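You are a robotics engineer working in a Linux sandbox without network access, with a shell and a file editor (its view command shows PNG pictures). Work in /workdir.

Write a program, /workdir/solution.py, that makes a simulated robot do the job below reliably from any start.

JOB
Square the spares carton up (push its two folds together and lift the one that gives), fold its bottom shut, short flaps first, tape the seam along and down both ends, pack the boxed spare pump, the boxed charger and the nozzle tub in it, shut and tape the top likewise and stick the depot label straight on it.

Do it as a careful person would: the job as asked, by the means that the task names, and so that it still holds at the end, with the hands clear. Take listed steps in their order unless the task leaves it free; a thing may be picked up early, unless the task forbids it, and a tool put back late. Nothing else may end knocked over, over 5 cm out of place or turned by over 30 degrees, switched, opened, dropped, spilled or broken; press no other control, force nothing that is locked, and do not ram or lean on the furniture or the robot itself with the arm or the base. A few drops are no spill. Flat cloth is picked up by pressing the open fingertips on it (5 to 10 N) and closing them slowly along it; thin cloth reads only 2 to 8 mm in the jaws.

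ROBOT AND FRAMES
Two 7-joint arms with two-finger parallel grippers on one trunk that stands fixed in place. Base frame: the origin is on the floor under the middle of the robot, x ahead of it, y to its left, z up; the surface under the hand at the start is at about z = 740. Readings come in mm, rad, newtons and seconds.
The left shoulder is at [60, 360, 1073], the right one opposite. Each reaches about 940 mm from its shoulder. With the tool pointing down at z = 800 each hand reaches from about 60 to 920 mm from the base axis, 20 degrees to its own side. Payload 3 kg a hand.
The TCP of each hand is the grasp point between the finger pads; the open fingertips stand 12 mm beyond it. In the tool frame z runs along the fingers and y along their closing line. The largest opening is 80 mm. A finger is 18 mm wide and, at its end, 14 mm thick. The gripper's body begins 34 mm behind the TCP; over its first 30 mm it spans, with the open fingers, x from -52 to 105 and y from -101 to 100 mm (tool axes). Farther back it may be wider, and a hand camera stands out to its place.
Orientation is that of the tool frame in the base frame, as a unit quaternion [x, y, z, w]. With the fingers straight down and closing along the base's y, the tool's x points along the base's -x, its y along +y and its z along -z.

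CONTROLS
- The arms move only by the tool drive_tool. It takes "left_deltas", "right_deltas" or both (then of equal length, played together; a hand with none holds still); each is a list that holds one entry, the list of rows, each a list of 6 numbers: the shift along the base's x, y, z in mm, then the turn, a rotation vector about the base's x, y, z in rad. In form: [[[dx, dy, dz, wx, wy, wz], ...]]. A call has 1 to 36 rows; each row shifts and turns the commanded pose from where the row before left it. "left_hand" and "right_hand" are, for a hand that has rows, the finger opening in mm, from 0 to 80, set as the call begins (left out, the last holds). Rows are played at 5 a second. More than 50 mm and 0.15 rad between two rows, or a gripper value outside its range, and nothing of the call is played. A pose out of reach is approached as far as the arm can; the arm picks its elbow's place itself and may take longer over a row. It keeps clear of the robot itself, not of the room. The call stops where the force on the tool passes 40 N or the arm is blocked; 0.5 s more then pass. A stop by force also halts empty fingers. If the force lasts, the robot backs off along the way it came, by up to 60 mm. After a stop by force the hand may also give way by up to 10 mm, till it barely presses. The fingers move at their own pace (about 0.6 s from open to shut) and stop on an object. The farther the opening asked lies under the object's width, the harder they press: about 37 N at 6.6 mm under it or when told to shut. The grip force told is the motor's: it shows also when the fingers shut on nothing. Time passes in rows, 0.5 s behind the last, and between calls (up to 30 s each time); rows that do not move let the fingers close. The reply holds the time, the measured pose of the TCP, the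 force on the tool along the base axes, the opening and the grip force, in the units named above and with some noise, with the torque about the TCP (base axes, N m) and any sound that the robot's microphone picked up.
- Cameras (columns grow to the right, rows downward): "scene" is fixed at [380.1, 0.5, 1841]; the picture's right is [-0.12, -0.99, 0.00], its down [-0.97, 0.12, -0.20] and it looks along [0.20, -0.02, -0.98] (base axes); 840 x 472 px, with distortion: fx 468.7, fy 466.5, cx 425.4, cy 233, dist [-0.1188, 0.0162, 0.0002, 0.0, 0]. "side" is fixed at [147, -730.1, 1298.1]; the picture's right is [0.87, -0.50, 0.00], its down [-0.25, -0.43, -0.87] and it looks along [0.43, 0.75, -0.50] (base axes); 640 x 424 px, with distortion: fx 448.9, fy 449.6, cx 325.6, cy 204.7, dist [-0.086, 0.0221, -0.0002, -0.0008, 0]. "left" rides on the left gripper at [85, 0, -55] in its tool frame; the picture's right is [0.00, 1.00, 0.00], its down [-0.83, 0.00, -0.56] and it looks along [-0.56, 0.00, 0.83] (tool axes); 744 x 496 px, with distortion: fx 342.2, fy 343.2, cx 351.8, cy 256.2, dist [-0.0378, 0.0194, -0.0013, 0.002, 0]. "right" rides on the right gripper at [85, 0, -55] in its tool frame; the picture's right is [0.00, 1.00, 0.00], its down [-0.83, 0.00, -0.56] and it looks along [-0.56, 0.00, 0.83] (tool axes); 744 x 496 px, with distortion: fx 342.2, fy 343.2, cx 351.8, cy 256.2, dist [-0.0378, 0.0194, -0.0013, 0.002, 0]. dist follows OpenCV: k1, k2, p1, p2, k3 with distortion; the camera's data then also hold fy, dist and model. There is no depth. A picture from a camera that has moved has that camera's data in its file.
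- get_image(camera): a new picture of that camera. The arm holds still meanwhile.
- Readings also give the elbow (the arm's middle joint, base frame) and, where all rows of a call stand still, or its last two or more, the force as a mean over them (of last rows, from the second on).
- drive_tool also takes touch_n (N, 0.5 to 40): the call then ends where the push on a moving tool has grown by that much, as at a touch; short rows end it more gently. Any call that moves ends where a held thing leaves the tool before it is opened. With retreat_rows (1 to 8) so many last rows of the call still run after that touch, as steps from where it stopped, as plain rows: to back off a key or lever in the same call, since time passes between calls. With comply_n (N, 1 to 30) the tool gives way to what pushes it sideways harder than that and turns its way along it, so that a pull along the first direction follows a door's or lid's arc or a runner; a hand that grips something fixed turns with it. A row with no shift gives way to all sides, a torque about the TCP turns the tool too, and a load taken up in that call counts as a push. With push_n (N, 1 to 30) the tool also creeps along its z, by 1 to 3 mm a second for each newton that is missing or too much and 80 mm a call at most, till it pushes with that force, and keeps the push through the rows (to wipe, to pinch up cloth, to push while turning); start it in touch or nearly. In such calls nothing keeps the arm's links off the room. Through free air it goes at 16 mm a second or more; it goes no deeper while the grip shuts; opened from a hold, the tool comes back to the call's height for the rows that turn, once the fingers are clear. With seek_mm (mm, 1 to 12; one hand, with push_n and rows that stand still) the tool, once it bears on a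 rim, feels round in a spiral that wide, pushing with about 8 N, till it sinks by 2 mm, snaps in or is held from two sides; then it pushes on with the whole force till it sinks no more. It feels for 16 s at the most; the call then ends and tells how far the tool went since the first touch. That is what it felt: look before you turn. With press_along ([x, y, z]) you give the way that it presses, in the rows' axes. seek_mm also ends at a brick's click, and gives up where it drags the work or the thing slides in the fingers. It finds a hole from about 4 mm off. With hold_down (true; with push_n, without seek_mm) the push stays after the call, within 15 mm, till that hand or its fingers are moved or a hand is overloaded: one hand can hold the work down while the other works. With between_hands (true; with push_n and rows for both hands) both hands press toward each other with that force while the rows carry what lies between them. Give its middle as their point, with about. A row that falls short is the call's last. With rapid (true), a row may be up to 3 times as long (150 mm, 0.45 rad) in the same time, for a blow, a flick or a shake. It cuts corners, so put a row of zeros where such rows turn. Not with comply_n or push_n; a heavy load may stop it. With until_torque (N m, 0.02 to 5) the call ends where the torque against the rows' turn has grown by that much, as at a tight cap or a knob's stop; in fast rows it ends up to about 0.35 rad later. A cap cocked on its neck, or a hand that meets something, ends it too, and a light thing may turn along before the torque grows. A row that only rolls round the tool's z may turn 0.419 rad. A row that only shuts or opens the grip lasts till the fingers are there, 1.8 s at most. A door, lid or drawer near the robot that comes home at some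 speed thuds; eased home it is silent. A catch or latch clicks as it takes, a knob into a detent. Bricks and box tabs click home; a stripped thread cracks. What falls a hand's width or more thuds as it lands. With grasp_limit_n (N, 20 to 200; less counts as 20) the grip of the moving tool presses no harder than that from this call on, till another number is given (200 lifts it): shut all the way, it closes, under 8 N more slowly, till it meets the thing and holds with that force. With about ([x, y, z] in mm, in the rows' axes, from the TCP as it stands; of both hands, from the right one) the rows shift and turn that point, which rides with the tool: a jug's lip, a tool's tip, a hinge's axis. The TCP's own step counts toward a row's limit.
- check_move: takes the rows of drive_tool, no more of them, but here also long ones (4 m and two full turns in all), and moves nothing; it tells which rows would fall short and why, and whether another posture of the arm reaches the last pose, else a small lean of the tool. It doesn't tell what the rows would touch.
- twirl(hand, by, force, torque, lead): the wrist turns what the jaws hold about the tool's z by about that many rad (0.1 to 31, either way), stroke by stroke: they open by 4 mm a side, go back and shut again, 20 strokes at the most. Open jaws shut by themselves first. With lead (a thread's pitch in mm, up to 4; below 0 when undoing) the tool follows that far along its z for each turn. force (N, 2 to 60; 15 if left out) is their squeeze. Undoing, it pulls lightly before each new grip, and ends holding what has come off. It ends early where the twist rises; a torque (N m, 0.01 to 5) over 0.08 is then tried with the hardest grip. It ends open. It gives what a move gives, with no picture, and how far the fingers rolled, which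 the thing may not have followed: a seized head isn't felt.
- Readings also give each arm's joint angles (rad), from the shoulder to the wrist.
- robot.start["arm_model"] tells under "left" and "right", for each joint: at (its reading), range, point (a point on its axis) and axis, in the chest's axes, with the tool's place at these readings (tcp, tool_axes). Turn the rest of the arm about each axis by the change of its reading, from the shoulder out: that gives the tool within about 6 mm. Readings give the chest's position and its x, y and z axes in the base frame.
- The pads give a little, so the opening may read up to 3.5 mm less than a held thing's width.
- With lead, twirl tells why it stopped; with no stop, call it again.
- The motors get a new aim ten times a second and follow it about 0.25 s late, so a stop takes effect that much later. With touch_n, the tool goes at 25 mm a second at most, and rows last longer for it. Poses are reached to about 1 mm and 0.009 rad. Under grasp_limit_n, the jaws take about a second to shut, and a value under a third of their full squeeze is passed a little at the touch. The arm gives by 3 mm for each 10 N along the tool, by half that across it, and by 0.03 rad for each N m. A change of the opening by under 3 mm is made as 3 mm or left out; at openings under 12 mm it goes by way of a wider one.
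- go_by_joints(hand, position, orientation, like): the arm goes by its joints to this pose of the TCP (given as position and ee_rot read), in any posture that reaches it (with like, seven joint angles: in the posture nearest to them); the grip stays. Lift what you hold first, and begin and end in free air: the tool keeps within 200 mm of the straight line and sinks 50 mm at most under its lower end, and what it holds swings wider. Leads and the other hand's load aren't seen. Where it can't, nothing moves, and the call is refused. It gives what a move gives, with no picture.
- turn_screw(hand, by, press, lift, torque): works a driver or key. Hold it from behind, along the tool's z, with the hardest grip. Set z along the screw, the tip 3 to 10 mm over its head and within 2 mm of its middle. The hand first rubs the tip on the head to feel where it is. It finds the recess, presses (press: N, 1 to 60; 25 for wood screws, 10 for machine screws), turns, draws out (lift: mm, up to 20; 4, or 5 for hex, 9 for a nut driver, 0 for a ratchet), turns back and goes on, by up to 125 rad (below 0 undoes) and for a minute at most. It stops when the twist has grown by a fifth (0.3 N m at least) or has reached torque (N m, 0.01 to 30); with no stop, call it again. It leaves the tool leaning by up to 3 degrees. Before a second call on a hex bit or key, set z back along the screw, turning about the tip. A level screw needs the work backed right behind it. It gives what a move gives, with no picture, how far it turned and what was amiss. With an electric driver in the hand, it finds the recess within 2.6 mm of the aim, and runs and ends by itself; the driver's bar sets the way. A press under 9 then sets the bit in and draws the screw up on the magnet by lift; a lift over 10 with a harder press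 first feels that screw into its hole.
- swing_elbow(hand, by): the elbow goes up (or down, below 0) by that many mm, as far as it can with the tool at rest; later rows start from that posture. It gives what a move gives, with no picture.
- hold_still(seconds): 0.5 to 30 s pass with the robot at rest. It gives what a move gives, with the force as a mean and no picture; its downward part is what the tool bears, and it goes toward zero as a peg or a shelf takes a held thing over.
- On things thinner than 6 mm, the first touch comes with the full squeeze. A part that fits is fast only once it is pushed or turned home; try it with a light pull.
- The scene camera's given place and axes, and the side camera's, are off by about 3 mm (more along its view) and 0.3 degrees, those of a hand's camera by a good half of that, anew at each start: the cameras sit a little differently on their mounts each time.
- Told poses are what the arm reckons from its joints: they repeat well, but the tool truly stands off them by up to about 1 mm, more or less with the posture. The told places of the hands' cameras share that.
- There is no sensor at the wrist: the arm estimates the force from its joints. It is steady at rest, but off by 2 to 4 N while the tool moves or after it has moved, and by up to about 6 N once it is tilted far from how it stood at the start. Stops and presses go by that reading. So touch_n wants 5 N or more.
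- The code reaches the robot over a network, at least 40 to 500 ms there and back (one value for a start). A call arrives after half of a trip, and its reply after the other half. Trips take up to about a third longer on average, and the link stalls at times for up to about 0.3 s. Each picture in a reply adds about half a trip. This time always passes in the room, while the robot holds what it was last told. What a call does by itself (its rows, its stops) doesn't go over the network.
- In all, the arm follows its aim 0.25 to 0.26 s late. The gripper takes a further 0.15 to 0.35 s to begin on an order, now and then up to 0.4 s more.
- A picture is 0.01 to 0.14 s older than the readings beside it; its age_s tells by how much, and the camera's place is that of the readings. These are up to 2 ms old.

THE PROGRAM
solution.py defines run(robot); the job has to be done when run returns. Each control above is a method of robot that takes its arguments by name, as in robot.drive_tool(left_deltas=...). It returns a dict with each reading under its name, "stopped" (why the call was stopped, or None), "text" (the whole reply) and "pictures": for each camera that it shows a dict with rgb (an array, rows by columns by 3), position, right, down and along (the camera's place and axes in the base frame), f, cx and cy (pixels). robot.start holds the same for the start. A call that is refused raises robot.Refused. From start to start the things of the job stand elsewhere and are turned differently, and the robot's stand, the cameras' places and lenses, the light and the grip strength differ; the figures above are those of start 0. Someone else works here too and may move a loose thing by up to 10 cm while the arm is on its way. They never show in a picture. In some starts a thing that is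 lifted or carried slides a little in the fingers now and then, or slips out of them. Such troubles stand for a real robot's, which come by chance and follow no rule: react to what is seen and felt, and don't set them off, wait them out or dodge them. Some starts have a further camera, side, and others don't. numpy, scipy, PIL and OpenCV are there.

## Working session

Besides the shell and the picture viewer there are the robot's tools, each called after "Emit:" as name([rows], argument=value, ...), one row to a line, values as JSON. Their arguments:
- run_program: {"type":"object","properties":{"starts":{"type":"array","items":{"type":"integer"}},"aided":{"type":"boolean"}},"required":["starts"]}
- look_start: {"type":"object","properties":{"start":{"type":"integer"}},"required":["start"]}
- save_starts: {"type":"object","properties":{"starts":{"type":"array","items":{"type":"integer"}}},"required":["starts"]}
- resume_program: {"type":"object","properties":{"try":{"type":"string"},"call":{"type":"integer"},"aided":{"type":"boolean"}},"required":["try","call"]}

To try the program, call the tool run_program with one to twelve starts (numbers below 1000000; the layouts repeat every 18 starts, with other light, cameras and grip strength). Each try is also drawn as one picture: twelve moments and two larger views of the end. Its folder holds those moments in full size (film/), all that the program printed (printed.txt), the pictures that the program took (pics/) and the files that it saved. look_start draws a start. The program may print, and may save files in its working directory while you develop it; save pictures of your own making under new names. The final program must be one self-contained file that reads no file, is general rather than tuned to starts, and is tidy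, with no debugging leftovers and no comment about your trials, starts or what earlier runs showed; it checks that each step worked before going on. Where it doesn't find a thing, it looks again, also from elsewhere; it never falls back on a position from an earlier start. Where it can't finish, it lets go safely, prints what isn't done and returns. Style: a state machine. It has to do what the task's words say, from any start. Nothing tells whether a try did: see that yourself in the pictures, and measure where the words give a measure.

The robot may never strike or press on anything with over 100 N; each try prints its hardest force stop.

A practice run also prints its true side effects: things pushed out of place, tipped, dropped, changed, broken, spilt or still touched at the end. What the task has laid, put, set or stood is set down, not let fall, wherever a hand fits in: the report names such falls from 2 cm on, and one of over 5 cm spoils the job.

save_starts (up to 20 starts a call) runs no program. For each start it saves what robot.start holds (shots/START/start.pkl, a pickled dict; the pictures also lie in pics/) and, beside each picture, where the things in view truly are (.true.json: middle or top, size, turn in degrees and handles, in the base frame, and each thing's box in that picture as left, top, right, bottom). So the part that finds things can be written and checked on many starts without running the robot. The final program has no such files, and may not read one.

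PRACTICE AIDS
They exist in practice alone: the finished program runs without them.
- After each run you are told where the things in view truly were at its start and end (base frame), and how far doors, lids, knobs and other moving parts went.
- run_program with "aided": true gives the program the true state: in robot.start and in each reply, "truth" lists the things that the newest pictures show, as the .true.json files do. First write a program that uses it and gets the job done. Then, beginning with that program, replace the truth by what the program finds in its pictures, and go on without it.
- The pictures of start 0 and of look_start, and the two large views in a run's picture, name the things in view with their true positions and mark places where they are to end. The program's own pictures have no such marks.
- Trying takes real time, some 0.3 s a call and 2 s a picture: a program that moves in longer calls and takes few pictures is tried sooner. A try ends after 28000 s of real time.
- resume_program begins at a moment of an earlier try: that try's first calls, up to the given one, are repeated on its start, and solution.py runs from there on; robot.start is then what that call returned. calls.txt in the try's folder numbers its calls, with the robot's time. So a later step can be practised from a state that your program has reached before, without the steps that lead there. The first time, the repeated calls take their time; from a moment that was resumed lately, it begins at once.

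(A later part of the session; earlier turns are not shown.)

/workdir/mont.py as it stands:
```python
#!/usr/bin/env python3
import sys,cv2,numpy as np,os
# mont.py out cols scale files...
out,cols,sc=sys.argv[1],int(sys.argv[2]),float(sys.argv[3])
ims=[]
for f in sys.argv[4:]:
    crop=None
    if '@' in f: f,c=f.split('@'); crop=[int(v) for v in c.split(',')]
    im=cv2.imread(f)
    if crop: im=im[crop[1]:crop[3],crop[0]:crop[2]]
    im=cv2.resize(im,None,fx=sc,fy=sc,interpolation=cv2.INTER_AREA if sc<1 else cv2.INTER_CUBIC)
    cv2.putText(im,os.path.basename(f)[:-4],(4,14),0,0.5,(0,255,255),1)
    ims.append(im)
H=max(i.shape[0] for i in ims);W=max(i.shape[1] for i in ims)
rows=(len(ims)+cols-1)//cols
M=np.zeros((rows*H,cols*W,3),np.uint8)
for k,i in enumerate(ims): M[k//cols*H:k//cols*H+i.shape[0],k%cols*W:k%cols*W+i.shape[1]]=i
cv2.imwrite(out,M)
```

```bash
cd /workdir && sed -n 1,380p src/p5_job.py
```

```text
# ---------------------------------------------------------------- the job

class State(Enum):
    SURVEY = auto()
    ARRANGE = auto()
    FETCH_TUB = auto()
    SQUARE_UP = auto()
    STAND_UP = auto()
    PLACE = auto()
    FOLD = auto()
    TAKE_GUN = auto()
    TAPE = auto()
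    RETURN_GUN = auto()
    CHECK_TAPE = auto()
    TURN_OVER = auto()
    PACK = auto()
    TAKE_LABEL = auto()
    STICK_LABEL = auto()
    CHECK_LABEL = auto()
    RECOVER = auto()
    GIVE_UP = auto()
    DONE = auto()


STEPS = (("square the carton up", State.SQUARE_UP), ("fold the bottom", State.FOLD),
         ("tape the bottom", State.TAKE_GUN), ("turn the carton over", State.TURN_OVER),
         *((f"pack the {name}", State.PACK) for name in ITEMS),
         ("fold the top", State.FOLD), ("tape the top", State.TAKE_GUN),
         ("stick the label on", State.TAKE_LABEL))
ATTEMPTS = 4
OPEN_FLAPS, TENTED_FLAPS, SHUT_FLAPS = (0, 0, 0), (87, 48, 48), (90, 90, 90)
LABEL_OFFSET = 43
VIEWPOINTS = ((585, 0, 510), (620, 90, 430), (510, -80, 480), (640, 30, 370))


def first(findings):
    return next(filter(None, findings), None)


class Job:
    """Each state is the method of its name: it acts, checks, and returns the next state."""

    def __init__(self, robot):
        self.arms = Arms(robot)
        self.things = {}
        self.edge = None
        self.carton = None
        self.shear = 2.0
        self.rim = None
        self.flaps = OPEN_FLAPS
        self.gun_home = None
        self.strip_laid = False
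        self.to_do = list(STEPS)
        self.setbacks = Counter()

    def finish(self):
        """Tick off the step at hand."""
        del self.to_do[0]
        self.setbacks.clear()

    def after_trouble(self, state, trouble):
        print(f"Trouble in {state.name}: {trouble}")
        self.setbacks[state] += 1
        return State.RECOVER if self.setbacks[state] < ATTEMPTS else State.GIVE_UP

    # ---- looking

    def look(self):
        return [self.arms.look(hand) for hand in HANDS]

    def overviews(self):
        """Pairs of views of the whole table, each from another place."""
        for x, dy, height in VIEWPOINTS:
            for hand, y in zip(HANDS, (130, -370)):
                self.arms.travel(hand, survey_pose(x, y + dy, height), POSTURE_DOWN)
            yield self.look()

    def search(self, name):
        for views in self.overviews():
            spot = find_thing(name, views, self.things[name], 350)
            if spot:
                self.things[name] = spot
                return
        raise Trouble(f"the {name} is nowhere to be seen")

    def approach(self, name, plan, hover):
        """Hover over a thing until it is seen to lie where the planned grasp expects it."""
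        for _ in range(4):
            expected = self.things[name]
            grasp = plan(expected)
            hover(grasp)
            spot = find_thing(name, [self.arms.look(grasp.hand)], expected, 110)
            if spot is None:
                self.raise_hand(grasp.hand)
                self.search(name)
                continue
            twist = wrap(spot.yaw - expected.yaw, 180)
            self.things[name] = spot = replace(spot, yaw=expected.yaw + twist)
            if spot.distance(expected) < 10 and abs(twist) < 6:
                place = spot.to_room(expected.to_own(grasp.pose[0]))
                return replace(grasp, pose=(place, turn(UP, twist) @ grasp.pose[1]))
            self.raise_hand(grasp.hand)
        raise Trouble(f"the {name} is not seen well enough to be taken")

    def sight_lying(self):
        self.arms.move(*fold_poses(self.carton, 20, 150 + 170 * sin(self.shear)),
                       left_hand=80, right_hand=80)
        found = fit_lying(self.look(), self.carton, self.shear)
        if found is None:
            self.raise_hands()
            found = first(find_lying(views, self.carton) for views in self.overviews())
            if found:
                self.carton, self.shear = found
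            raise Trouble("the carton does not lie where it did")
        self.carton, self.shear = found

    def watch_pose(self, hand):
        return end_pose(hand, self.carton, 250, self.rim + 150 + 50 * cos(self.flaps[1]))

    def sight_standing(self):
        """Measure the standing carton from both ends; gives the views."""
        for _ in range(3):
            for hand in HANDS:
                self.arms.travel(hand, self.watch_pose(hand), POSTURE_AT_END[hand])
            self.arms.move(**self.arms.aim, left_hand=80, right_hand=80)
            views, expected = self.look(), self.carton
            found = fit_standing(views, expected, self.rim, self.flaps)
            if found and found[0].distance(expected) < 25:
                self.carton, self.flaps = found
                return views
            found = found or first(fit_standing(views, expected, self.rim, self.flaps)
                                   for views in self.overviews())
            if found is None:
                break
            self.carton, self.flaps = found
        raise Trouble("the standing carton is not in sight")

    def check_unmoved(self, hand):
        found = fit_standing([self.arms.look(hand)], self.carton, self.rim, self.flaps)
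        if found is None or found[0].distance(self.carton) > 12:
            raise Trouble("the carton has moved")

    def raise_hand(self, hand, over_rim=160):
        place, axes = self.arms.aim[hand]
        rise = max(TABLE + (self.rim or 100) + over_rim - place[2], 0)
        self.arms.move_one(hand, (place + UP * rise, axes))

    def raise_hands(self):
        for hand in HANDS:
            self.raise_hand(hand)

    def park(self, hand):
        self.arms.travel(hand, survey_pose(440, -450 * SIDE[hand]), POSTURE_DOWN)

    # ---- after a trouble

    def clear_hands(self):
        """Let go of all but the gun, and take the hands off the carton and up."""
        arms, spot = self.arms, self.carton or Spot(600, -100, -90)
        for hand in HANDS:
            with suppress(Trouble):
                if arms.width(hand) > 15 and not self.holds_gun(hand):
                    arms.grip(hand, min(arms.width(hand) + 20, 80))
        poses = {hand: arms.pose(hand) for hand in HANDS}
        with suppress(Trouble):
            arms.move(*[shifted(pose, spot.u * 30 * np.sign(spot.to_own(pose[0])[0])
                                * (pose[1][2, 2] > -0.6)) for pose in poses.values()], step=8)
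        for hand in HANDS:
            with suppress(Trouble):
                self.raise_hand(hand, 240 if self.holds_gun("right") else 160)
            with suppress(Trouble):
                inward = max(220 - SIDE[hand] * spot.to_own(arms.aim[hand][0])[0], 0)
                if hand == "left" and self.holds_gun("right"):
                    arms.move(left=shifted(arms.aim[hand], -spot.u * (inward + 250) * (inward > 0)))

    def holds_gun(self, hand):
        return self.arms.held.get(hand) == GUN_WIDTH

    def recover(self):
        self.clear_hands()
        if self.holds_gun("right"):
            return State.RETURN_GUN
        for hand in HANDS:
            self.park(hand)
        self.arms.move(**self.arms.aim, left_hand=80, right_hand=80)
        if self.rim is None:
            return State.ARRANGE if "board" in self.things else State.SURVEY
        self.sight_standing()
        return State.PLACE

    def give_up(self):
        self.clear_hands()
        if self.holds_gun("right"):
            with suppress(Trouble):
                self.return_gun()
        for hand in HANDS:
            with suppress(Trouble):
                self.park(hand)
        print("Not done: " + ", ".join(words for words, _ in self.to_do))
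        return State.DONE

    # ---- making room

    def survey(self):
        wanted = {"label": Spot(720, 130), "pump": Spot(600, 170), "charger": Spot(600, 200),
                  "gun": Spot(650, -520), "tub": Spot(750, -180)}
        for views in self.overviews():
            self.edge = self.edge or find_table_edge(views)
            if self.carton is None:
                self.carton, self.shear = find_lying(views, Spot(620, -150)) or (None, 2.0)
            for name in wanted.keys() - self.things.keys():
                spot = find_thing(name, views, wanted[name], 300)
                if spot:
                    self.things[name] = spot
            if self.edge and self.carton and len(self.things) == len(wanted):
                self.things["board"] = Spot(max(self.edge + 465, self.things["tub"].x + 45), -200)
                return State.ARRANGE
        raise Trouble("not all things of the job are in sight")

    def arrange(self):
        """Slide the flat carton square to the robot, to where both folds are free."""
        def press(spot, height):
            return top_pose("left", spot, -20, height), top_pose("right", spot, 255, height + 1)

        self.sight_lying()
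        if self.shear > 8:
            return State.SQUARE_UP
        path = plan_flat(self.things, self.edge, self.carton)
        self.arms.move_both([press(self.carton, 120), press(self.carton, 25)])
        self.arms.move(*press(self.carton, 6), step=5)
        self.arms.move_both([press(spot, 6) for spot in path], step=10, swing=0.03)
        self.carton = path[-1]
        self.arms.move(*press(self.carton, 120))
        self.sight_lying()
        if self.carton.distance(path[-1]) > 15 or abs(self.carton.yaw - path[-1].yaw) > 5:
            raise Trouble("the flat carton did not follow the fingers")
        return State.FETCH_TUB

    def fetch_tub(self):
        """Draw the tub nearer if it stands too far off to be lifted into the carton."""
        arms = self.arms
        early = self.rim is None
        carton = plan_standing(self.things, self.edge, LOW_RIM) if early else self.carton
        others = blocks_of(self.things, ["tub"])
        later = others + [standing_block(carton, LOW_RIM + FLAP)]
        now = others + [flat_block(self.carton)] if early else later
        if plan_grasp("tub", self.things["tub"], later).gap < 15:
            def over(pose):
                return shifted(pose, UP * 50 - pose[1][:, 2] * 70)

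            def hover(grasp):
                self.park(HANDS[grasp.hand == "left"])
                high = shifted(grasp.pose, unit(SHOULDER[grasp.hand] - grasp.pose[0]) * 200 + UP * 170)
                arms.travel(grasp.hand, high, POSTURE_FLIPPED)
                arms.move_one(grasp.hand, over(grasp.pose), 72)

            self.raise_hands()
            grasp = self.approach("tub", lambda spot: plan_far_grasp(spot, now), hover)
            hand, tub = grasp.hand, self.things["tub"]
            goal = plan_tub_spot(tub, later, now)
            if goal is None:
                raise Trouble("there is no room to stand the tub")
            arms.move_one(hand, grasp.pose, step=12)
            arms.take(hand, "tub", 46, limit=20)
            end = shifted(grasp.pose, goal.at() - tub.at())
            arms.move_one(hand, [shifted(grasp.pose, UP * 3), shifted(end, UP * 3), end], step=12)
            self.things["tub"] = goal
            arms.grip(hand, 72)
            arms.move_one(hand, over(end), step=20)
            self.things["tub"] = find_tub([arms.look(hand)], goal, 200) or goal
            arms.move_one(hand, shifted(over(end), UP * 130 - AHEAD * 80))
            self.park(hand)
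        return State.SQUARE_UP if early else State.PACK

    # ---- squaring up

    def square_up(self):
        self.sight_lying()
        if self.shear < 8:
            self.push_folds()
            self.sight_lying()
            if self.shear < 6:
                raise Trouble("no fold gave")
        if self.shear < 48:
            self.lift_fold()
            self.sight_lying()
        if self.shear < 48:
            raise Trouble("the carton fell flat again")
        return State.STAND_UP

    def push_folds(self):
        """Push the two folds together and raise the one that gives, until it stays ajar."""
        arms, spot = self.arms, self.carton

        def raised(shear):
            return (backstop_pose(spot, shear),
                    top_pose("right", spot, 116 + 170 * cos(shear) + 3 * sin(shear),
                             170 * sin(shear) - 3, lean=-12, corner=-9))

        arms.move_both([fold_poses(spot, 9, 120), fold_poses(spot, 9, 20)],
                       left_hand=40, right_hand=40)
        arms.move_both([fold_poses(spot, 9, 2), fold_poses(spot, -12, 2),
                        fold_poses(spot, -12, 2, lift=10)], step=4)
        arms.move_both([raised(shear) for shear in (15, 25, 35, 45, 55, 62)], step=10)
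        arms.move_both([raised(shear) for shear in (55, 45, 35, 25, 12)], step=15)
        arms.move(right=shifted(raised(12)[1], spot.u * 15))
        self.shear = 12.0

    def lift_fold(self):
        """Swing the open fold up past square, so that the carton springs back less."""
        arms, spot, start = self.arms, self.carton, self.shear
        arms.move(backstop_pose(spot, start, 3, 60), straddle_pose(spot, start, 15, 70),
                  left_hand=40, right_hand=80)
        arms.move(backstop_pose(spot, start, 3), straddle_pose(spot, start, 15, 6), step=15)
        arms.move_both([(backstop_pose(spot, shear), straddle_pose(
            spot, shear, *(vec(-5, 6) * np.interp(shear, (60, 80), (1, 0)))))
            for shear in np.linspace(start, 90, 10)], step=9)
        arms.move(right=straddle_pose(spot, 90, 0, -7), step=4)
        arms.move(left=[top_pose("left", spot, a, height)
                        for a, height in ((-185, 60), (-220, 120), (-350, 280))])
        arms.move(right=[straddle_pose(spot, shear, 0, -6) for shear in range(95, 126, 5)], step=10)
        arms.move(right=[straddle_pose(spot, shear, 0, -4 if shear > 75 else 5)
                         for shear in range(120, 54, -5)], step=15)
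        arms.move(right=[straddle_pose(spot, 55, 40, 30), straddle_pose(spot, 55, 50, 110)], step=15)
        self.shear = 58.0

    def stand_up(self):
        """Squeeze the carton square between the hands and stand it on its top flaps."""
        arms, spot = self.arms, self.carton
        goal = plan_standing(self.things, self.edge, TALL_RIM)
        for hand, pose in zip(HANDS, sheared_clamp(spot, self.shear, 80, 170)):
            arms.travel(hand, pose, (*POSTURE_AT_END[hand][:6], -0.2))
        arms.move_both([sheared_clamp(spot, self.shear, 35, 60), sheared_clamp(spot, self.shear, 20)],
                       left_hand=44, right_hand=44)
        arms.move_both([sheared_clamp(spot, shear, 1) for shear in np.linspace(self.shear, 90, 6)],
                       step=8)
        arms.move(*sheared_clamp(spot, 90, -6), step=3)
        self.check_squeeze()
        start, end = spot.moved(0, -4), goal.moved(0, 45.5)
        with arms.carrying():
            arms.move(*sheared_clamp(spot, 90, -6, 72), step=15)
            arms.move_both([clamp_poses(start.toward(end, k), 208, 90 * k - 45, HALF_LENGTH - 6, 14)
                            for k in np.linspace(0, 1, 25)])
            arms.move(*stood_clamp(goal, -6), step=10)
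        self.carton, self.rim = goal, TALL_RIM
        self.finish()
        arms.move(*stood_clamp(goal, 10), step=3)
        arms.move_both([stood_clamp(goal, 18, 40), stood_clamp(goal, 90, 200)])
        self.sight_standing()
        return State.PLACE

    def check_squeeze(self):
        squeeze = (self.arms.force("right") - self.arms.force("left")) @ self.carton.u / 2
        if squeeze < 4:
            raise Trouble("the carton is not felt between the hands")

    def place(self):
        """Shift the standing carton between the hands if the next work needs it elsewhere."""
        arms, spot, height = self.arms, self.carton, self.rim - 26
        goal = plan_standing(self.things, self.edge, self.rim, spot)
        if goal != spot:
            arms.move_both([turning_clamp(spot, height + up, 0, gap)
                            for up, gap in ((170, 80), (40, 18), (0, 12))],
                           step=25, left_hand=64, right_hand=64)
            arms.move(*turning_clamp(spot, height, 0, -7.5), step=4)
            self.check_squeeze()
            arms.move_both([turning_clamp(spot.toward(goal, k), height + 7, 0, -7.5)
                            for k in np.linspace(0, 1, 9)], step=8)
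            self.carton = goal
            arms.move_both([turning_clamp(goal, height, 0, gap) for gap in (-7.5, 8)], step=3)
            arms.move_both([turning_clamp(goal, height + up, 0, gap)
                            for up, gap in ((40, 18), (170, 80))], step=20)
            self.sight_standing()
        return self.to_do[0][1]

    # ---- folding

    def fold(self):
        """Fold the short flaps in and the long ones over them; they spring up to a low tent."""
        arms, spot, hinge = self.arms, self.carton, self.rim - 3
```

```bash
cd /workdir && sed -n 381,700p src/p5_job.py; cat src/tail.py
```

```text
        def at_end(hand, out, height, b=0):
            return end_pose(hand, spot, out, hinge + height, b)

        def on_short(angle):
            return [at_end(hand, 122 - 32 * sin(angle) + 2 * cos(angle),
                           32 * cos(angle) + 2 * sin(angle)) for hand in HANDS]

        def across_short(a, b, height):
            return pose_with(spot.at(a, b, hinge + height),
                             frame(-UP * cos(20) - spot.v * sin(20), -spot.v), (-9, 0, 12))

        def long_edge(angle):
            return 87 - FLAP * sin(angle), 1 + FLAP * cos(angle) + 2 * sin(angle) + sin(2 * angle)

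        def on_near(angle, lift=0):
            b, height = long_edge(angle)
            return at_end("left", 102, height + lift, -b - 4)

        def on_far(angle, lift=0):
            b, height = long_edge(angle)
            return pose_with(spot.at(30, b, hinge + height + lift), frame(-UP, -spot.v), (0, 0, 12))

        all_open = bool(max(self.flaps[1:]) < 25)
        if all_open:
            arms.move(*[at_end(hand, 150, 32) for hand in HANDS], left_hand=60, right_hand=60)
            arms.move_both([on_short(angle) for angle in range(0, 106, 15)], step=5)
            arms.move(right=[at_end("right", 110, 35), at_end("right", 170, 120),
                             across_short(30, 5, 130)], right_hand=80)
            arms.move(right=across_short(20, 5, 60), step=15)
            arms.move(right=[across_short(8, 7, 35), across_short(0, 18, 2)], step=8)
        off_short = [at_end("left", 110, 15), at_end("left", 150, 40)] * all_open
        arms.move(left=off_short + [at_end("left", 150, 105, -90), on_near(0, 14)],
                  left_hand=0, step=20)
        arms.move(left=[on_near(angle) for angle in range(0, 91, 9)], step=7)
        arms.move(right=[across_short(0, 15, 20)] * all_open
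                  + [across_short(30, 10, 115), on_far(0, 18)], step=20)
        arms.move(right=[on_far(angle) for angle in range(0, 46, 9)], step=7)
        arms.move(left=[on_near(70), on_near(50), on_near(40, 25), at_end("left", 200, 150)], step=15)
        arms.move(right=[on_far(angle) for angle in range(54, 91, 9)], step=7)
        arms.move(right=[on_far(70), on_far(50), on_far(40, 25), on_far(40, 120)], step=15)
        self.flaps = TENTED_FLAPS
        self.sight_standing()
        if min(self.flaps[1:]) < 30:
            raise Trouble("a long flap is still open")
        self.finish()
        return State.PLACE

    # ---- taping

    def take_gun(self):
        arms = self.arms

        def hover(grasp):
            arms.travel("right", shifted(grasp.pose, UP * 300), POSTURE_OVER_GUN)
            arms.move(right=shifted(grasp.pose, UP * 120), right_hand=80)

        pose = self.approach("gun", lambda spot: Grasp("right", gun_grasp(spot)), hover).pose
        self.gun_home = self.gun_home or self.things["gun"]
        arms.move(right=shifted(pose, UP * 50), right_hand=50)
        arms.move(right=pose, step=12)
        arms.take("right", "gun", GUN_WIDTH)
        arms.move(right=shifted(pose, UP * 20), step=5)
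        route = gun_route(self.gun_home, self.carton, self.rim)[1:]
        astray = self.things["gun"].distance(self.gun_home) > 60
        arms.move(right=[shifted(pose, UP * (300 if astray else 150))] + route, step=20)
        return State.RETURN_GUN if self.strip_laid else State.TAPE

    def tape(self):
        """Lay one strip: up the right end, along the seam and down the left end."""
        arms, spot, top = self.arms, self.carton, self.rim + 3
        tail = 56 if self.rim == TALL_RIM else 46

        def roller(a, height, slant):
            return taping_pose(spot, a, top + height, slant)

        def sag(a):
            """Pressed on an end wall, the gun turns in the fingers and its roller sinks."""
            return max(128 - abs(a), 0)

        def holding(a, height, lean):
            return top_pose("left", spot, a, top + height, lean, corner=9)

        arms.look("right")
        self.check_unmoved("left")
        arms.travel("left", holding(-190, 170, 11), (*POSTURE_DOWN[:6], -0.8))
        arms.move(left=[holding(-110, 110, 11), holding(-95, 70, 11)], left_hand=80)
        arms.move(left=holding(-95, -8, 11), step=12)
        arms.move(right=[roller(190, 0, 185), roller(160, -tail, 212), roller(142, -tail, 212)],
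                  step=20, swing=0.06)
        wall = self.press_roller(lambda a: roller(a, sag(a) - tail, 212), 142, -1)
        arms.move(right=roller(wall, -22, 212), step=4)
        arms.move(right=roller(wall, -6, 195), step=4, swing=0.04)
        arms.move(right=[roller(wall - 2, 2, 190), roller(wall - 8, 7, 185), roller(105, 7, 174)],
                  step=3, swing=0.04)
        arms.move(right=[roller(90, 7, 167), roller(65, 7, 167)], step=6, swing=0.04)
        arms.move(left=[holding(-100, 50, 11), holding(-250, 130, 11), holding(-450, 250, 8)], step=25)
        arms.move(right=[roller(0, 7, 160), roller(-60, 7, 146), roller(-108, 7, 130),
                         roller(-112, 7, 115)], step=10, swing=0.05)
        arms.call("swing_elbow", hand="right", by=400)
        crossing = [crossed_pose(spot, a, b, top + height, lean) for a, b, height, lean in (
            (-400, 45, 250, 8), (-150, 60, 240, 8), (0, 20, 160, 8), (0, 0, 20, -8))]
        arms.move(left=crossing, step=25)
        arms.move(left=crossed_pose(spot, 0, 0, top - 11, -8), step=5)
        arms.move(right=[roller(-128, 8, 115), roller(-142, 8, 115), roller(-144, -16, 118)], step=5)
        wall = self.press_roller(lambda a: roller(a, -16, 118), -144, 1)
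        arms.move(right=roller(wall, sag(wall) - tail - 2, 118), step=3)
        arms.heard = ""
        for slant in range(136, 149, 4):
            arms.move(right=roller(wall - 2, sag(wall) - tail - 2, slant), swing=0.05)
            if "snap" in arms.heard:
                break
        arms.move(right=roller(-195, -tail, 125), step=10)
        self.flaps, self.strip_laid = SHUT_FLAPS, True
        arms.move(left=crossing[::-1] + [crossed_pose(spot, -520, 0, top + 250)], step=25)
        arms.move(right=[roller(-195, 40, 130), roller(-100, 80, 165)], step=25, swing=0.06)
        return State.RETURN_GUN

    def press_roller(self, pose_at, a, way):
        """Advance the roller along the carton until it presses on the wall; gives where."""
        arms = self.arms
        arms.pause()
        rest, width = arms.force("right"), arms.width("right")
        for _ in range(18):
            a += 2.5 * way
            arms.move(right=[pose_at(a)] * 3)
            push = (rest - arms.force("right")) @ self.carton.u * way
            if push + 2.5 * (arms.width("right") - width) > 9:
                return a
        raise Trouble("the roller does not meet the carton")

    def return_gun(self):
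        arms, pose = self.arms, gun_grasp(self.gun_home)
        arms.move(right=gun_route(self.gun_home, self.carton, self.rim)[::-1]
                  + [shifted(pose, UP * 30)], step=25)
        arms.move(right=pose, step=6)
        arms.grip("right", 50)
        self.things["gun"] = self.gun_home
        arms.move(right=shifted(pose, UP * 300))
        return State.CHECK_TAPE

    def check_tape(self):
        views = self.sight_standing()
        laid, self.strip_laid = self.strip_laid, False
        if min(self.flaps[1:]) > 70 and tape_cover(views, self.carton, self.rim).min() > 0.3:
            self.finish()
        elif laid:
            raise Trouble("the strip does not run along the seam and down both ends")
        return State.PLACE

    # ---- packing

    def turn_over(self):
        """Take the carton between the hands, turn it upright and set it down."""
        arms, spot = self.arms, self.carton
        goal = plan_standing(self.things, self.edge, LOW_RIM)
        arms.move_both([turning_clamp(spot, 270, roll, 70) for roll in range(0, -181, -15)],
                       swing=0.1, left_hand=64, right_hand=64)
        arms.move_both([turning_clamp(spot, height, -180, gap) for height, gap in ((180, 18), (111, 12))],
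                       step=25)
        arms.move(*turning_clamp(spot, 111, -180, -7.5), step=4)
        self.check_squeeze()
        with arms.carrying():
            arms.move(*turning_clamp(spot, 185, -180, -7.5), step=15)
            arms.move_both([turning_clamp(spot.toward(goal, k), 185, 180 * k - 180, -7.5)
                            for k in np.linspace(0, 1, 49)])
            arms.move(*turning_clamp(goal, 77, 0, -7.5), step=10)
        self.carton, self.rim, self.flaps = goal, LOW_RIM, OPEN_FLAPS
        self.finish()
        arms.move(*turning_clamp(goal, 77, 0, 8), step=3)
        arms.move_both([turning_clamp(goal, 110, 0, 18), turning_clamp(goal, 250, 0, 90)], step=20)
        self.sight_standing()
        return State.PLACE

    def pack(self):
        """Put the next item in: the pump to the right, the charger to the left, the tub between."""
        arms, spot, name = self.arms, self.carton, first(n for n in ITEMS if n in self.things)
        _, width, height = BOXES[name]
        side, tip, offset = {"pump": (1, 10, 24), "charger": (-1, 6, 20), "tub": (0, 0, 0)}[name]
        blocks = blocks_of(self.things, [name]) + [standing_block(spot, LOW_RIM + FLAP)]

        def aloft(pose):
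            return vec(*pose[0][:2], TABLE + 245), pose[1]

        def hover(grasp):
            self.park(HANDS[grasp.hand == "left"])
            arms.travel(grasp.hand, aloft(grasp.pose),
                        (*POSTURE_DOWN[:6], -np.radians(grasp.yaw) * SIDE[grasp.hand]))
            arms.move_one(grasp.hand, shifted(grasp.pose, UP * 110), 76)

        def inside(a, level, lean=0):
            return (spot.at(side * a, 17, level),
                    turn(spot.v, -side * lean) @ downward(spot.yaw + 90, 8))

        if name == "tub" and plan_grasp(name, self.things[name], blocks).gap < 0:
            return State.FETCH_TUB
        grasp = self.approach(name, lambda item: plan_grasp(name, item, blocks), hover)
        hand = grasp.hand
        arms.move_one(hand, [shifted(grasp.pose, UP * 50), grasp.pose], step=15)
        arms.take(hand, name, width, limit=20)
        start, end = Spot(*grasp.pose[0][:2], grasp.yaw), spot.moved(0, 17, 90)
        carry = [start.toward(end, k) for k in np.linspace(0, 1, 7)[1:]]
        floor = height - 1.5 + width / 2 * sin(tip)
        with arms.carrying():
            arms.move_one(hand, aloft(grasp.pose), step=20)
            arms.move_one(hand, [(place.at(height=255), downward(place.yaw, 8)) for place in carry])
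            self.check_unmoved(HANDS[hand == "left"])
            arms.move_one(hand, inside(0, floor + 25), step=15)
            arms.move_one(hand, inside(offset, floor + 12, tip), step=6, swing=0.05)
            arms.move_one(hand, inside(offset, floor + 1, tip), step=3)
        arms.grip(hand, width + 14)
        arms.move_one(hand, inside(offset - 6, height + 32, tip), step=8)
        if side:
            arms.move_one(hand, inside(-16, height + 32), 0, step=8, swing=0.05)
            arms.move_one(hand, [inside(-21, height - 4, -6), inside(10, height - 4)],
                          step=5, swing=0.04)
            for opening in (30, 55, 78):
                arms.move_one(hand, arms.aim[hand], opening)
        arms.move_one(hand, [inside(0, 80), inside(0, 260)], 76, step=18)
        if share_inside(arms.look(hand), name, spot) < (0.1 if name == "tub" else 0.45):
            raise Trouble(f"the {name} is not seen in the carton")
        del self.things[name]
        self.finish()
        self.sight_standing()
        return State.PLACE

    # ---- labelling

    def take_label(self):
        """Pinch the end of the label that stands out of the feeder and peel it off."""
        arms = self.arms

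        def hover(_):
            spot = self.things["label"]
            arms.travel("left", (spot.at(-40, 0, 270), downward(spot.yaw, 10)), POSTURE_DOWN)
            arms.move(left=(spot.at(-10, 0, 170), downward(spot.yaw, 10)), left_hand=80)

        self.approach("label", lambda spot: Grasp("left", label_pinch(spot)), hover)
        spot = self.things["label"]
        arms.move(left=[label_pinch(spot, 50, 140), label_pinch(spot, 36, 40)], left_hand=50)
        arms.move(left=[label_pinch(spot, 36), label_pinch(spot)], step=8)
        arms.grip("left", 14)
        arms.grip("left", 0)
        arms.move(left=label_pinch(spot, 15, 60), step=5)
        arms.move(left=label_pinch(spot, 15, 190), step=15)
        return State.STICK_LABEL

    def stick_label(self):
        """Lay the label on the far flap, free end first, and hold it down while letting go."""
        arms, spot, top = self.arms, self.carton, self.rim + 3

        def laying(a, height, dip):
            return pinch_pose(spot, a, top + height, dip, LABEL_OFFSET)

        def dabbing(a, height):
            return top_pose("right", spot, a, top + height, 25, LABEL_OFFSET, corner=9)

        arms.move(left=[laying(-7, 170, 40), laying(-7, 110, 40)], step=25)
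        arms.look("right")
        arms.move(left=[laying(63 - 111 * cos(slope), 111 * sin(slope), 40) for slope in (51, 40, 30)]
                  + [laying(-41, 35, 45), laying(-44, 28, 48)], step=5, swing=0.04)
        arms.move(right=[dabbing(120, 120), dabbing(42, 20)], right_hand=30)
        arms.move(right=dabbing(42, -5), step=4)
        arms.grip("left", 10)
        arms.move(left=[laying(-54, 29, 50), laying(-80, 35, 52)], step=4)
        arms.move(left=laying(-250, 150, 52))
        arms.move(right=[dabbing(a, height) for a in (42, 20, 0, -25, -48)
                         for height in (10, -5, -5, 10)], step=6)
        arms.move(right=dabbing(120, 150))
        return State.CHECK_LABEL

    def check_label(self):
        views = self.sight_standing()
        label = find_thing("label", views, self.carton, 40, self.rim + 3)
        if label is None or abs(wrap(label.yaw - self.carton.yaw, 180)) > 8:
            print("The label is not seen straight on the carton")
            return State.GIVE_UP
        self.finish()
        return State.DONE


def run(robot):
    job, state = Job(robot), State.SURVEY
    while state is not State.DONE:
        try:
            state = getattr(job, state.name.lower())()
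        except Trouble as trouble:
            state = job.after_trouble(state, trouble)


# ================= development tail (not part of the final program)
import sys, pickle, base64, time, traceback, builtins
np.set_printoptions(precision=1, suppress=True, linewidth=220)
_log = open("log.txt", "w")
def _p(*a): builtins.print(*a, file=_log, flush=True)
_D = dict(n=CFG.get("call", 0), T={}, fresh=set(), states=[])
def _I(v): return "(" + ",".join("%d" % round(float(a)) for a in v) + ")"
def _upd(r):
    _D["fresh"] = set()
    for t in r.get("truth", []): _D["T"][t["name"]] = t; _D["fresh"].add(t["name"])
def _truth():
    T, F = _D["T"], _D["fresh"]; o = []
    if "spares carton" in F: t = T["spares carton"]; o.append("C%s y%d t%d" % (_I(t["centre"]), t["yaw"], t["tilt"]))
    o += ["".join(w[0] for w in n.split()[2:]) + "=%d" % t["now"] for n, t in sorted(T.items())
          if "now" in t and n in F and ("left wall" in n or ("flap" in n and abs(t["now"]) > 3))]
    return " ".join(o)
def _where():
    f = sys._getframe(2)
    while f and not isinstance(f.f_locals.get("self"), Job) and f.f_code.co_name != "experiment": f = f.f_back
    return "%s:%d" % (f.f_code.co_name, f.f_lineno - f.f_code.co_firstlineno) if f else "?"
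class _Robot:
    def __init__(s, r): s.r = r; s.Refused = r.Refused; s.start = r.start; _upd(r.start)
    def __getattr__(s, name):
        def f(**kw):
            r = getattr(s.r, name)(**kw); _upd(r)
            _D["n"] += 1
            if name in ("get_image", "check_move"): return r
            o = ["#%d %.0fs %s" % (_D["n"], r["time"], _where())]
            for h in HANDS:
                o.append("%s%s f%s w%.1f" % (h[0].upper(), _I(r[h + "_position"]), _I(r[h + "_contact_force"]), r[h + "_gripper_width"]))
            if "red tape gun" in _D["fresh"] and 15 < r["right_gripper_width"] < 36:
                o.append("g" + _I((vec(*_D["T"]["red tape gun"]["centre"]) - r["right_position"]) @ Rotation.from_quat(r["right_ee_rot"]).as_matrix() @ GUN_GRIP[1].T + GUN_GRIP[0]))
            o += [l for l in r["text"].splitlines() if "heard" in l]
            _p(*o, "|", _truth(), "| q", *[np.round(r[h + "_joint angles"], 2).tolist() for h in HANDS], "|", *[
                "%s%s y%d t%d" % (n.split()[-1], _I(t["centre"]), t["yaw"], t.get("tilt", 0)) for n, t in _D["T"].items() if n in _D["fresh"] and n.split()[-1] in ("gun", "pump", "charger", "tub", "label")])
            if r["stopped"]: _p("!STOP", r["stopped"][:150])
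            return r
        return f
def _show(v):
    if isinstance(v, Spot): return "S(%.1f,%.1f,%.1f%s)" % (v.x, v.y, v.yaw, " roll %d" % v.roll if v.roll else "")
    if isinstance(v, Grasp): return "G(%s %s gap %d yaw %d along %d)" % (v.hand, _I(v.pose[0]), v.gap, v.yaw, v.along)
    if isinstance(v, (tuple, list)): return " ".join(_show(a) for a in v[-4:])
    if isinstance(v, float): return "%.2f" % v
    return str(v).replace("\n", "")
def _trace(name):
    g = globals()[name]
    def f(*a, **k):
        t = time.process_time(); r = g(*a, **k)
        key = a[0] if isinstance(a[0], str) else "carton" if name.startswith("fi") and "gun" not in name else ""
        tr = [(_I(v["centre"]), v["yaw"], v.get("tilt")) for n, v in _D["T"].items() if n.split()[-1] == key]
        _p("  >", name, key, _show(r), *tr, "%.1fs" % (time.process_time() - t)); return r
    globals()[name] = f
for _n in CFG["trace"]:
    if _n in globals(): _trace(_n)
def _enc(v):
    if isinstance(v, Spot): return ("__S", v.x, v.y, v.yaw, v.roll)
    if isinstance(v, State): return ("__E", v.name)
    if isinstance(v, Counter): return Counter({_enc(k): a for k, a in v.items()})
    if isinstance(v, dict): return {k: _enc(a) for k, a in v.items()}
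    if isinstance(v, (list, tuple)): return type(v)(_enc(a) for a in v)
    return v
def _dec(v):
    if isinstance(v, tuple) and v and isinstance(v[0], str) and v[0] == "__S": return Spot(*v[1:])
    if isinstance(v, tuple) and v and isinstance(v[0], str) and v[0] == "__E": return State[v[1]]
    if isinstance(v, Counter): return Counter({_dec(k): a for k, a in v.items()})
    if isinstance(v, dict): return {k: _dec(a) for k, a in v.items()}
    if isinstance(v, (list, tuple)): return type(v)(_dec(a) for a in v)
    return v
class _End(BaseException): pass
def _state(name):
    g = getattr(Job, name)
    def f(self):
        if CFG.get("state"):
            s = pickle.loads(base64.b64decode(CFG.pop("state")))
            self.__dict__.update(_dec(s["job"])); self.arms.aim = s["aim"]; self.arms.mount = s["mount"]
            if "experiment" in globals(): experiment(self); raise _End
            return State[CFG.get("goto") or s["name"].upper()]
        _D["states"].append(dict(name=name, n=_D["n"], job=pickle.loads(pickle.dumps(_enc({k: v for k, v in self.__dict__.items() if k != "arms"}))), aim=dict(self.arms.aim), mount=dict(self.arms.mount)))
        pickle.dump(_D["states"], open("states.pkl", "wb"))
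        _p("==", len(_D["states"]) - 1, name, "call", _D["n"], "grip", self.arms.reply.get("right_grip_force"))
        if name == CFG.get("until") and len(_D["states"]) > 1: raise _End
        try: return g(self)
        except Trouble as e: _p("!TROUBLE", name, str(e)[:150]); raise
    setattr(Job, name, f)
for _s in State:
    if hasattr(Job, _s.name.lower()): _state(_s.name.lower())
_run = run
def run(robot):
    try: _run(_Robot(robot))
    except _End: pass
    except Trouble as e: _p("!END", e)
    except Exception: _p("!CRASH", traceback.format_exc())
def chk(arms, hand, path):
    rows = []; a = arms.aim[hand]
    for b in path:
        rows.append(np.r_[b[0] - a[0], Rotation.from_matrix(b[1] @ a[1].T).as_rotvec()].tolist()); a = b
    return arms.robot.check_move(**{hand + "_deltas": [rows]})["text"][:260].replace("\n", " ")
```

```bash
cd /workdir && cat tmp/c2.py; cat tmp/t1.py; cat mock_extra.py; ls runs | tail -12; ls runs/068_start45/pics | grep right.png | tr '\n' ' '
```

```text
import sys; sys.path.insert(0,'/workdir'); sys.path.insert(0,'/workdir/tmp')
from t1 import *
import pickle
for f in sorted(glob.glob('runs/068_start45/pics/*_right.png'))[-23:-15]:
    print(f[-13:],find_gun([view(f)],Spot(650,-560),350))
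P='runs/061_start37/pics/'
S=pickle.load(open('runs/061_start37/states.pkl','rb')); C=lambda i:Spot(*S[i]['job']['carton'][1:])
for f,i in(('233_left',12),('262_left',13),('286_right',14)): t=time.time(); print(C(i),fit_standing([view(P+f+'.png')],C(i),102,(0,0,0)),time.time()-t)
import sys,time,glob; sys.path.insert(0,'/workdir')
from dev import load,survey
exec(open('src/p1_geom.py').read()+open('src/p2_see.py').read())
def fingers(pose,w):
    out=[]
    for s in(-1,1):
        knee=cuboid((-11,11),(s*(w/2-1),s*(w/2+20)),(-14,))
        out+= [np.vstack([knee,cuboid((-11,11),(s*(w/2-1),s*(w/2+16)),(13,))]), np.vstack([knee,cuboid((-16,16),(s*(w/2+8),s*(w/2+50)),(-40,))])]
    return [pose[0]+p@pose[1].T for p in out]
def view(f):
    c=load(f); v=View(c)
    R=np.column_stack([c['right'],c['down'],c['along']])@np.array([[0,1,0],[-cos(34.2),0,-sin(34.2)],[-sin(34.2),0,cos(34.2)]])
    p=(c['position']-R@vec(85,0,-55),R); v.e=mount_error(v,p,80); v.place=v.place+R@v.e; v.hide(fingers(p,80)); return v
def err(s,t,per=360,dy=0):
    if s is None: return 'NONE'
    return '%5.1f %5.1f %5.1f'%(s.x-t['centre'][0],s.y-t['centre'][1],wrap(s.yaw-t['yaw']-dy,per))
if __name__=='__main__':
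  E=[]
  for k in range(18):
    d,T=survey(k); F=[f for f in sorted(glob.glob(d+'/pics/*.png')) if '/000_' not in f and 'scene' not in f]
    vs=[view(f) for f in F]; t=time.time(); S=vs[:2]; mid=Spot(650,-150)
    E+=[vs[0].e,vs[1].e]; print(np.std([v.e for v in vs[::2]],0).max().round(1),end=' ')
    ly=find_lying(S,mid)
    if "gun" in sys.argv: print(k,*[(err(g,T["red tape gun"]),g and g.roll) for g in (find_gun(S,Spot(650,-500),250),find_gun([vs[3]],Spot(*T["red tape gun"]["centre"][:2]),100))],"%.1fs"%(time.time()-t)); continue
    print(k,'edge',find_table_edge(S),'| C',ly and err(ly[0],T['spares carton'])+' %.1f'%ly[1],'| G',err(find_gun(S,Spot(650,-500),250),T['red tape gun']),'/',err(find_gun([vs[3]],Spot(*T['red tape gun']['centre'][:2]),100),T['red tape gun']),'| T',err(find_tub(S,mid,500),T['nozzle tub'])[:11],'/',err(find_tub([vs[5]],Spot(*T['nozzle tub']['centre'][:2]),100),T['nozzle tub'])[:11],'%.1fs'%(time.time()-t))
  print(np.mean(E,0),np.std(E,0))
  #=v.rgb[:,:,::-1].copy(); im[v.clear==0]*=vec(1,.5,1); cv2.imwrite('tmp/a.png',im)
067_start42
067_start43
067_start44
067_start45
067_start46
067_start47
068_start42
068_start43
068_start44
068_start45
068_start46
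068_start47
000_right.png 005_right.png 009_right.png 018_right.png 026_right.png 036_right.png 044_right.png 054_right.png 069_right.png 088_right.png 110_right.png 113_right.png 135_right.png 139_right.png 143_right.png 149_right.png 153_right.png 157_right.png 162_right.png 178_right.png 182_right.png 187_right.png 191_right.png 196_right.png 200_right.png 216_right.png 220_right.png 225_right.png 229_right.png 233_right.png 237_right.png 242_right.png 246_right.png 251_right.png 255_right.png 
```

```bash
cd /workdir && cat build.py mock.py lg.sh rp.py; ls
```

```text
#!/usr/bin/env python3
"""build.py [final] [from=RUN:INDEX] [until=state] [goto=STATE] [x=file]"""
import sys,glob,pickle,base64
A=dict(a.split('=') if '=' in a else (a,1) for a in sys.argv[1:])
src=''.join(open(f).read() for f in sorted(glob.glob('/workdir/src/p[1-9]_*.py')))
if 'final' not in A:
    C=dict(trace='find_thing fit_lying fit_standing plan_flat plan_standing plan_far_grasp plan_tub_spot mount_error find_table_edge fit_held_gun tape_cover share_inside'.split(),until=A.get('until'),goto=A.get('goto'))
    if 'from' in A:
        r,i=A['from'].split(':'); d=glob.glob('/workdir/runs/'+r+'*')[0]; s=pickle.load(open(d+'/states.pkl','rb'))[int(i)]
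        C.update(call=s['n'],state=base64.b64encode(pickle.dumps(s)).decode()); print('resume',d.split('/')[-1],'call',s['n'],s['name'])
    src+='\n\nCFG = %r\n'%C+open('/workdir/src/tail.py').read()
    if 'x' in A: src+=open(A['x']).read()
open('/workdir/solution.py','w').write(src); compile(src,'solution.py','exec')
"""Offline smoke test of solution.py: a robot that follows its rows, fake perception, random faults."""
import sys,os,random,numpy as np,io,contextlib,traceback,functools
from scipy.spatial.transform import Rotation as R
os.makedirs('/workdir/tmp/mock',exist_ok=True); os.chdir('/workdir/tmp/mock')
code=compile(open('/workdir/solution.py').read(),'solution.py','exec'); seen=set(); cache={}
G={'__name__':'__main__'}; exec(code,G); S=G['Spot']
def one(seed,pf):
    rnd=random.Random(seed)
    def frames():
        f=sys._getframe()
        while f: yield f; f=f.f_back
    class Robot:
        class Refused(Exception): pass
        def __init__(s):
            s.p={h:np.array([500.,y,1040]) for h,y in(('left',200),('right',-200))}; s.r={h:R.from_quat([0,1,0,0]) for h in s.p}; s.w={h:80 for h in s.p}; s.n=0; s.start=s.reply()
        def reply(s,stop=None):
            s.n+=1; assert s.n<20000
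            d=dict(stopped=stop,text='heard: snap',time=s.n)
            fr=[f for f in frames() if f.f_code.co_name=='press_roller']
            for h in s.p:
                f=[0,10 if h=='left' else -10,0]
                if fr and '_' in fr[0].f_locals: f[1]+=fr[0].f_locals['_']*2*fr[0].f_locals['way']
                d.update({h+'_position':s.p[h].copy(),h+'_ee_rot':s.r[h].as_quat(),h+'_contact_force':f,h+'_gripper_width':s.w[h],h+'_joint angles':[0]*7,h+'_ft_torque':[0]*3})
            return d
        def drive_tool(s,**k):
            assert len({len(k[a][0]) for a in k if a.endswith('deltas')})==1
            for h in s.p:
                if h+'_hand' in k:
                    assert h+'_deltas' in k and 0<=k[h+'_hand']<=80; s.w[h]=k[h+'_hand']
                    for f in frames():
                        if f.f_code.co_name=='take': s.w[h]=f.f_locals['width']
                for row in k.get(h+'_deltas',[[]])[0]:
                    assert len(k[h+'_deltas'][0])<=36 and np.linalg.norm(row[:3])<=50 and np.linalg.norm(row[3:])<=.15
                    s.p[h]=s.p[h]+row[:3]; s.r[h]=R.from_rotvec(row[3:])*s.r[h]
            if rnd.random()<pf: return s.reply('force')
            if rnd.random()<pf: s.w={h:0 for h in s.w}; return s.reply('the held thing left the tool')
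            return s.reply()
        def go_by_joints(s,hand,position,orientation,like):
            assert len(like)==7
            if rnd.random()<pf: raise s.Refused('no')
            s.p[hand]=np.array(position); s.r[hand]=R.from_quat(orientation); return s.reply()
        def hold_still(s,seconds): return s.reply()
        def swing_elbow(s,hand,by): return s.reply()
    bad=lambda v:None if rnd.random()<pf*3 else v
    th=dict(gun=S(630,-510,10),tub=S(833,-87),pump=S(487,130,37),charger=S(709,240,39),label=S(746,85,15))
    G['Arms'].look=lambda s,h:None
    def memo(n):
        g=G[n]
        def f(*a):
            k=(n,repr(a))
            if k not in cache: cache[k]=g(*a)
            return cache[k]
        G[n]=f
    for n in('plan_standing','plan_flat','plan_far_grasp','plan_tub_spot','plan_grasp')*(seed==0): memo(n)
    G.update(find_table_edge=lambda v:418.,find_lying=lambda v,m:bad((S(600,-100,-100),2.)),fit_lying=lambda v,s,sh:bad((s,sh)),
        find_thing=lambda n,v,m,sp,*a:bad(th[n] if sp==300 else m),find_tub=lambda v,m,s:bad(m),fit_standing=lambda v,s,r,f:bad((s,np.array(f))),
        tape_cover=lambda *a:np.ones(7)*(rnd.random()>pf*20),share_inside=lambda *a:float(rnd.random()>pf*20))
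    exec(open('/workdir/mock_extra.py').read(),dict(G=G,rnd=rnd,pf=pf,bad=bad,np=np,S=S))
    def tr(f,e,a):
        if f.f_code.co_filename!='solution.py' or not(f.f_code.co_qualname.startswith(('Job','Arms.c','Arms.t','Arms.me'))): return None
        seen.add(f.f_lineno); return tr
    o=io.StringIO(); r=Robot(); sys.settrace(tr)
    try:
        with contextlib.redirect_stdout(o): G['run'](r)
    finally: sys.settrace(None)
    log=open('log.txt').read() if '_log' in G else ''
    if '!CRASH' in log: print(log[log.index('!CRASH'):][-900:]); sys.exit(1)
    return '%d:%d%s'%(r.n,o.getvalue().count('Trouble'),'x' if 'Not done' in o.getvalue() else '')
print([one(k,0 if k==0 else 0.01) for k in range(int(sys.argv[1]) if sys.argv[1:] else 6)])
if sys.argv[2:]:
    import dis
    L=open('/workdir/solution.py').read().splitlines()
    def lines(c):
        for k in c.co_consts:
            if hasattr(k,'co_code'):
                if k.co_qualname.startswith('Job.'): yield from (l for _,l in dis.findlinestarts(k) if l)
                yield from lines(k)
    for l in sorted(set(lines(code))-seen): print(l,L[l-1].strip()[:90])
#!/bin/bash
# lg.sh RUNPREFIX [regex] [fields]: log lines
for d in runs/$1*; do echo "--- $d"; grep -E "${2:-^[^#]}" $d/log.txt | cut -d'|' -f${3:-1,2}; done
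def rp(name, *pairs):
    import glob
    p = glob.glob('/workdir/src/' + name + '*')[0]; s = open(p).read()
    for a, b in zip(pairs[::2], pairs[1::2]):
        if isinstance(a, tuple):
            i = s.index(a[0]); j = s.index(a[1], i) if a[1] else len(s); s = s[:i] + b + s[j:]
        else:
            assert s.count(a) == 1, (s.count(a), a); s = s.replace(a, b)
    open(p, 'w').write(s)
build.py
dev.py
kin.py
last.sh
lg.sh
mock.py
mock_extra.py
mont.py
pics
rp.py
runs
shots
solution.py
src
start0
tmp
```

```bash
cd /workdir && P=runs/068_start45/pics; python3 mont.py tmp/m.png 3 0.6 $P/135_right.png $P/139_right.png $P/143_right.png $P/149_right.png $P/153_right.png $P/157_right.png
```

```text
(no output)
```

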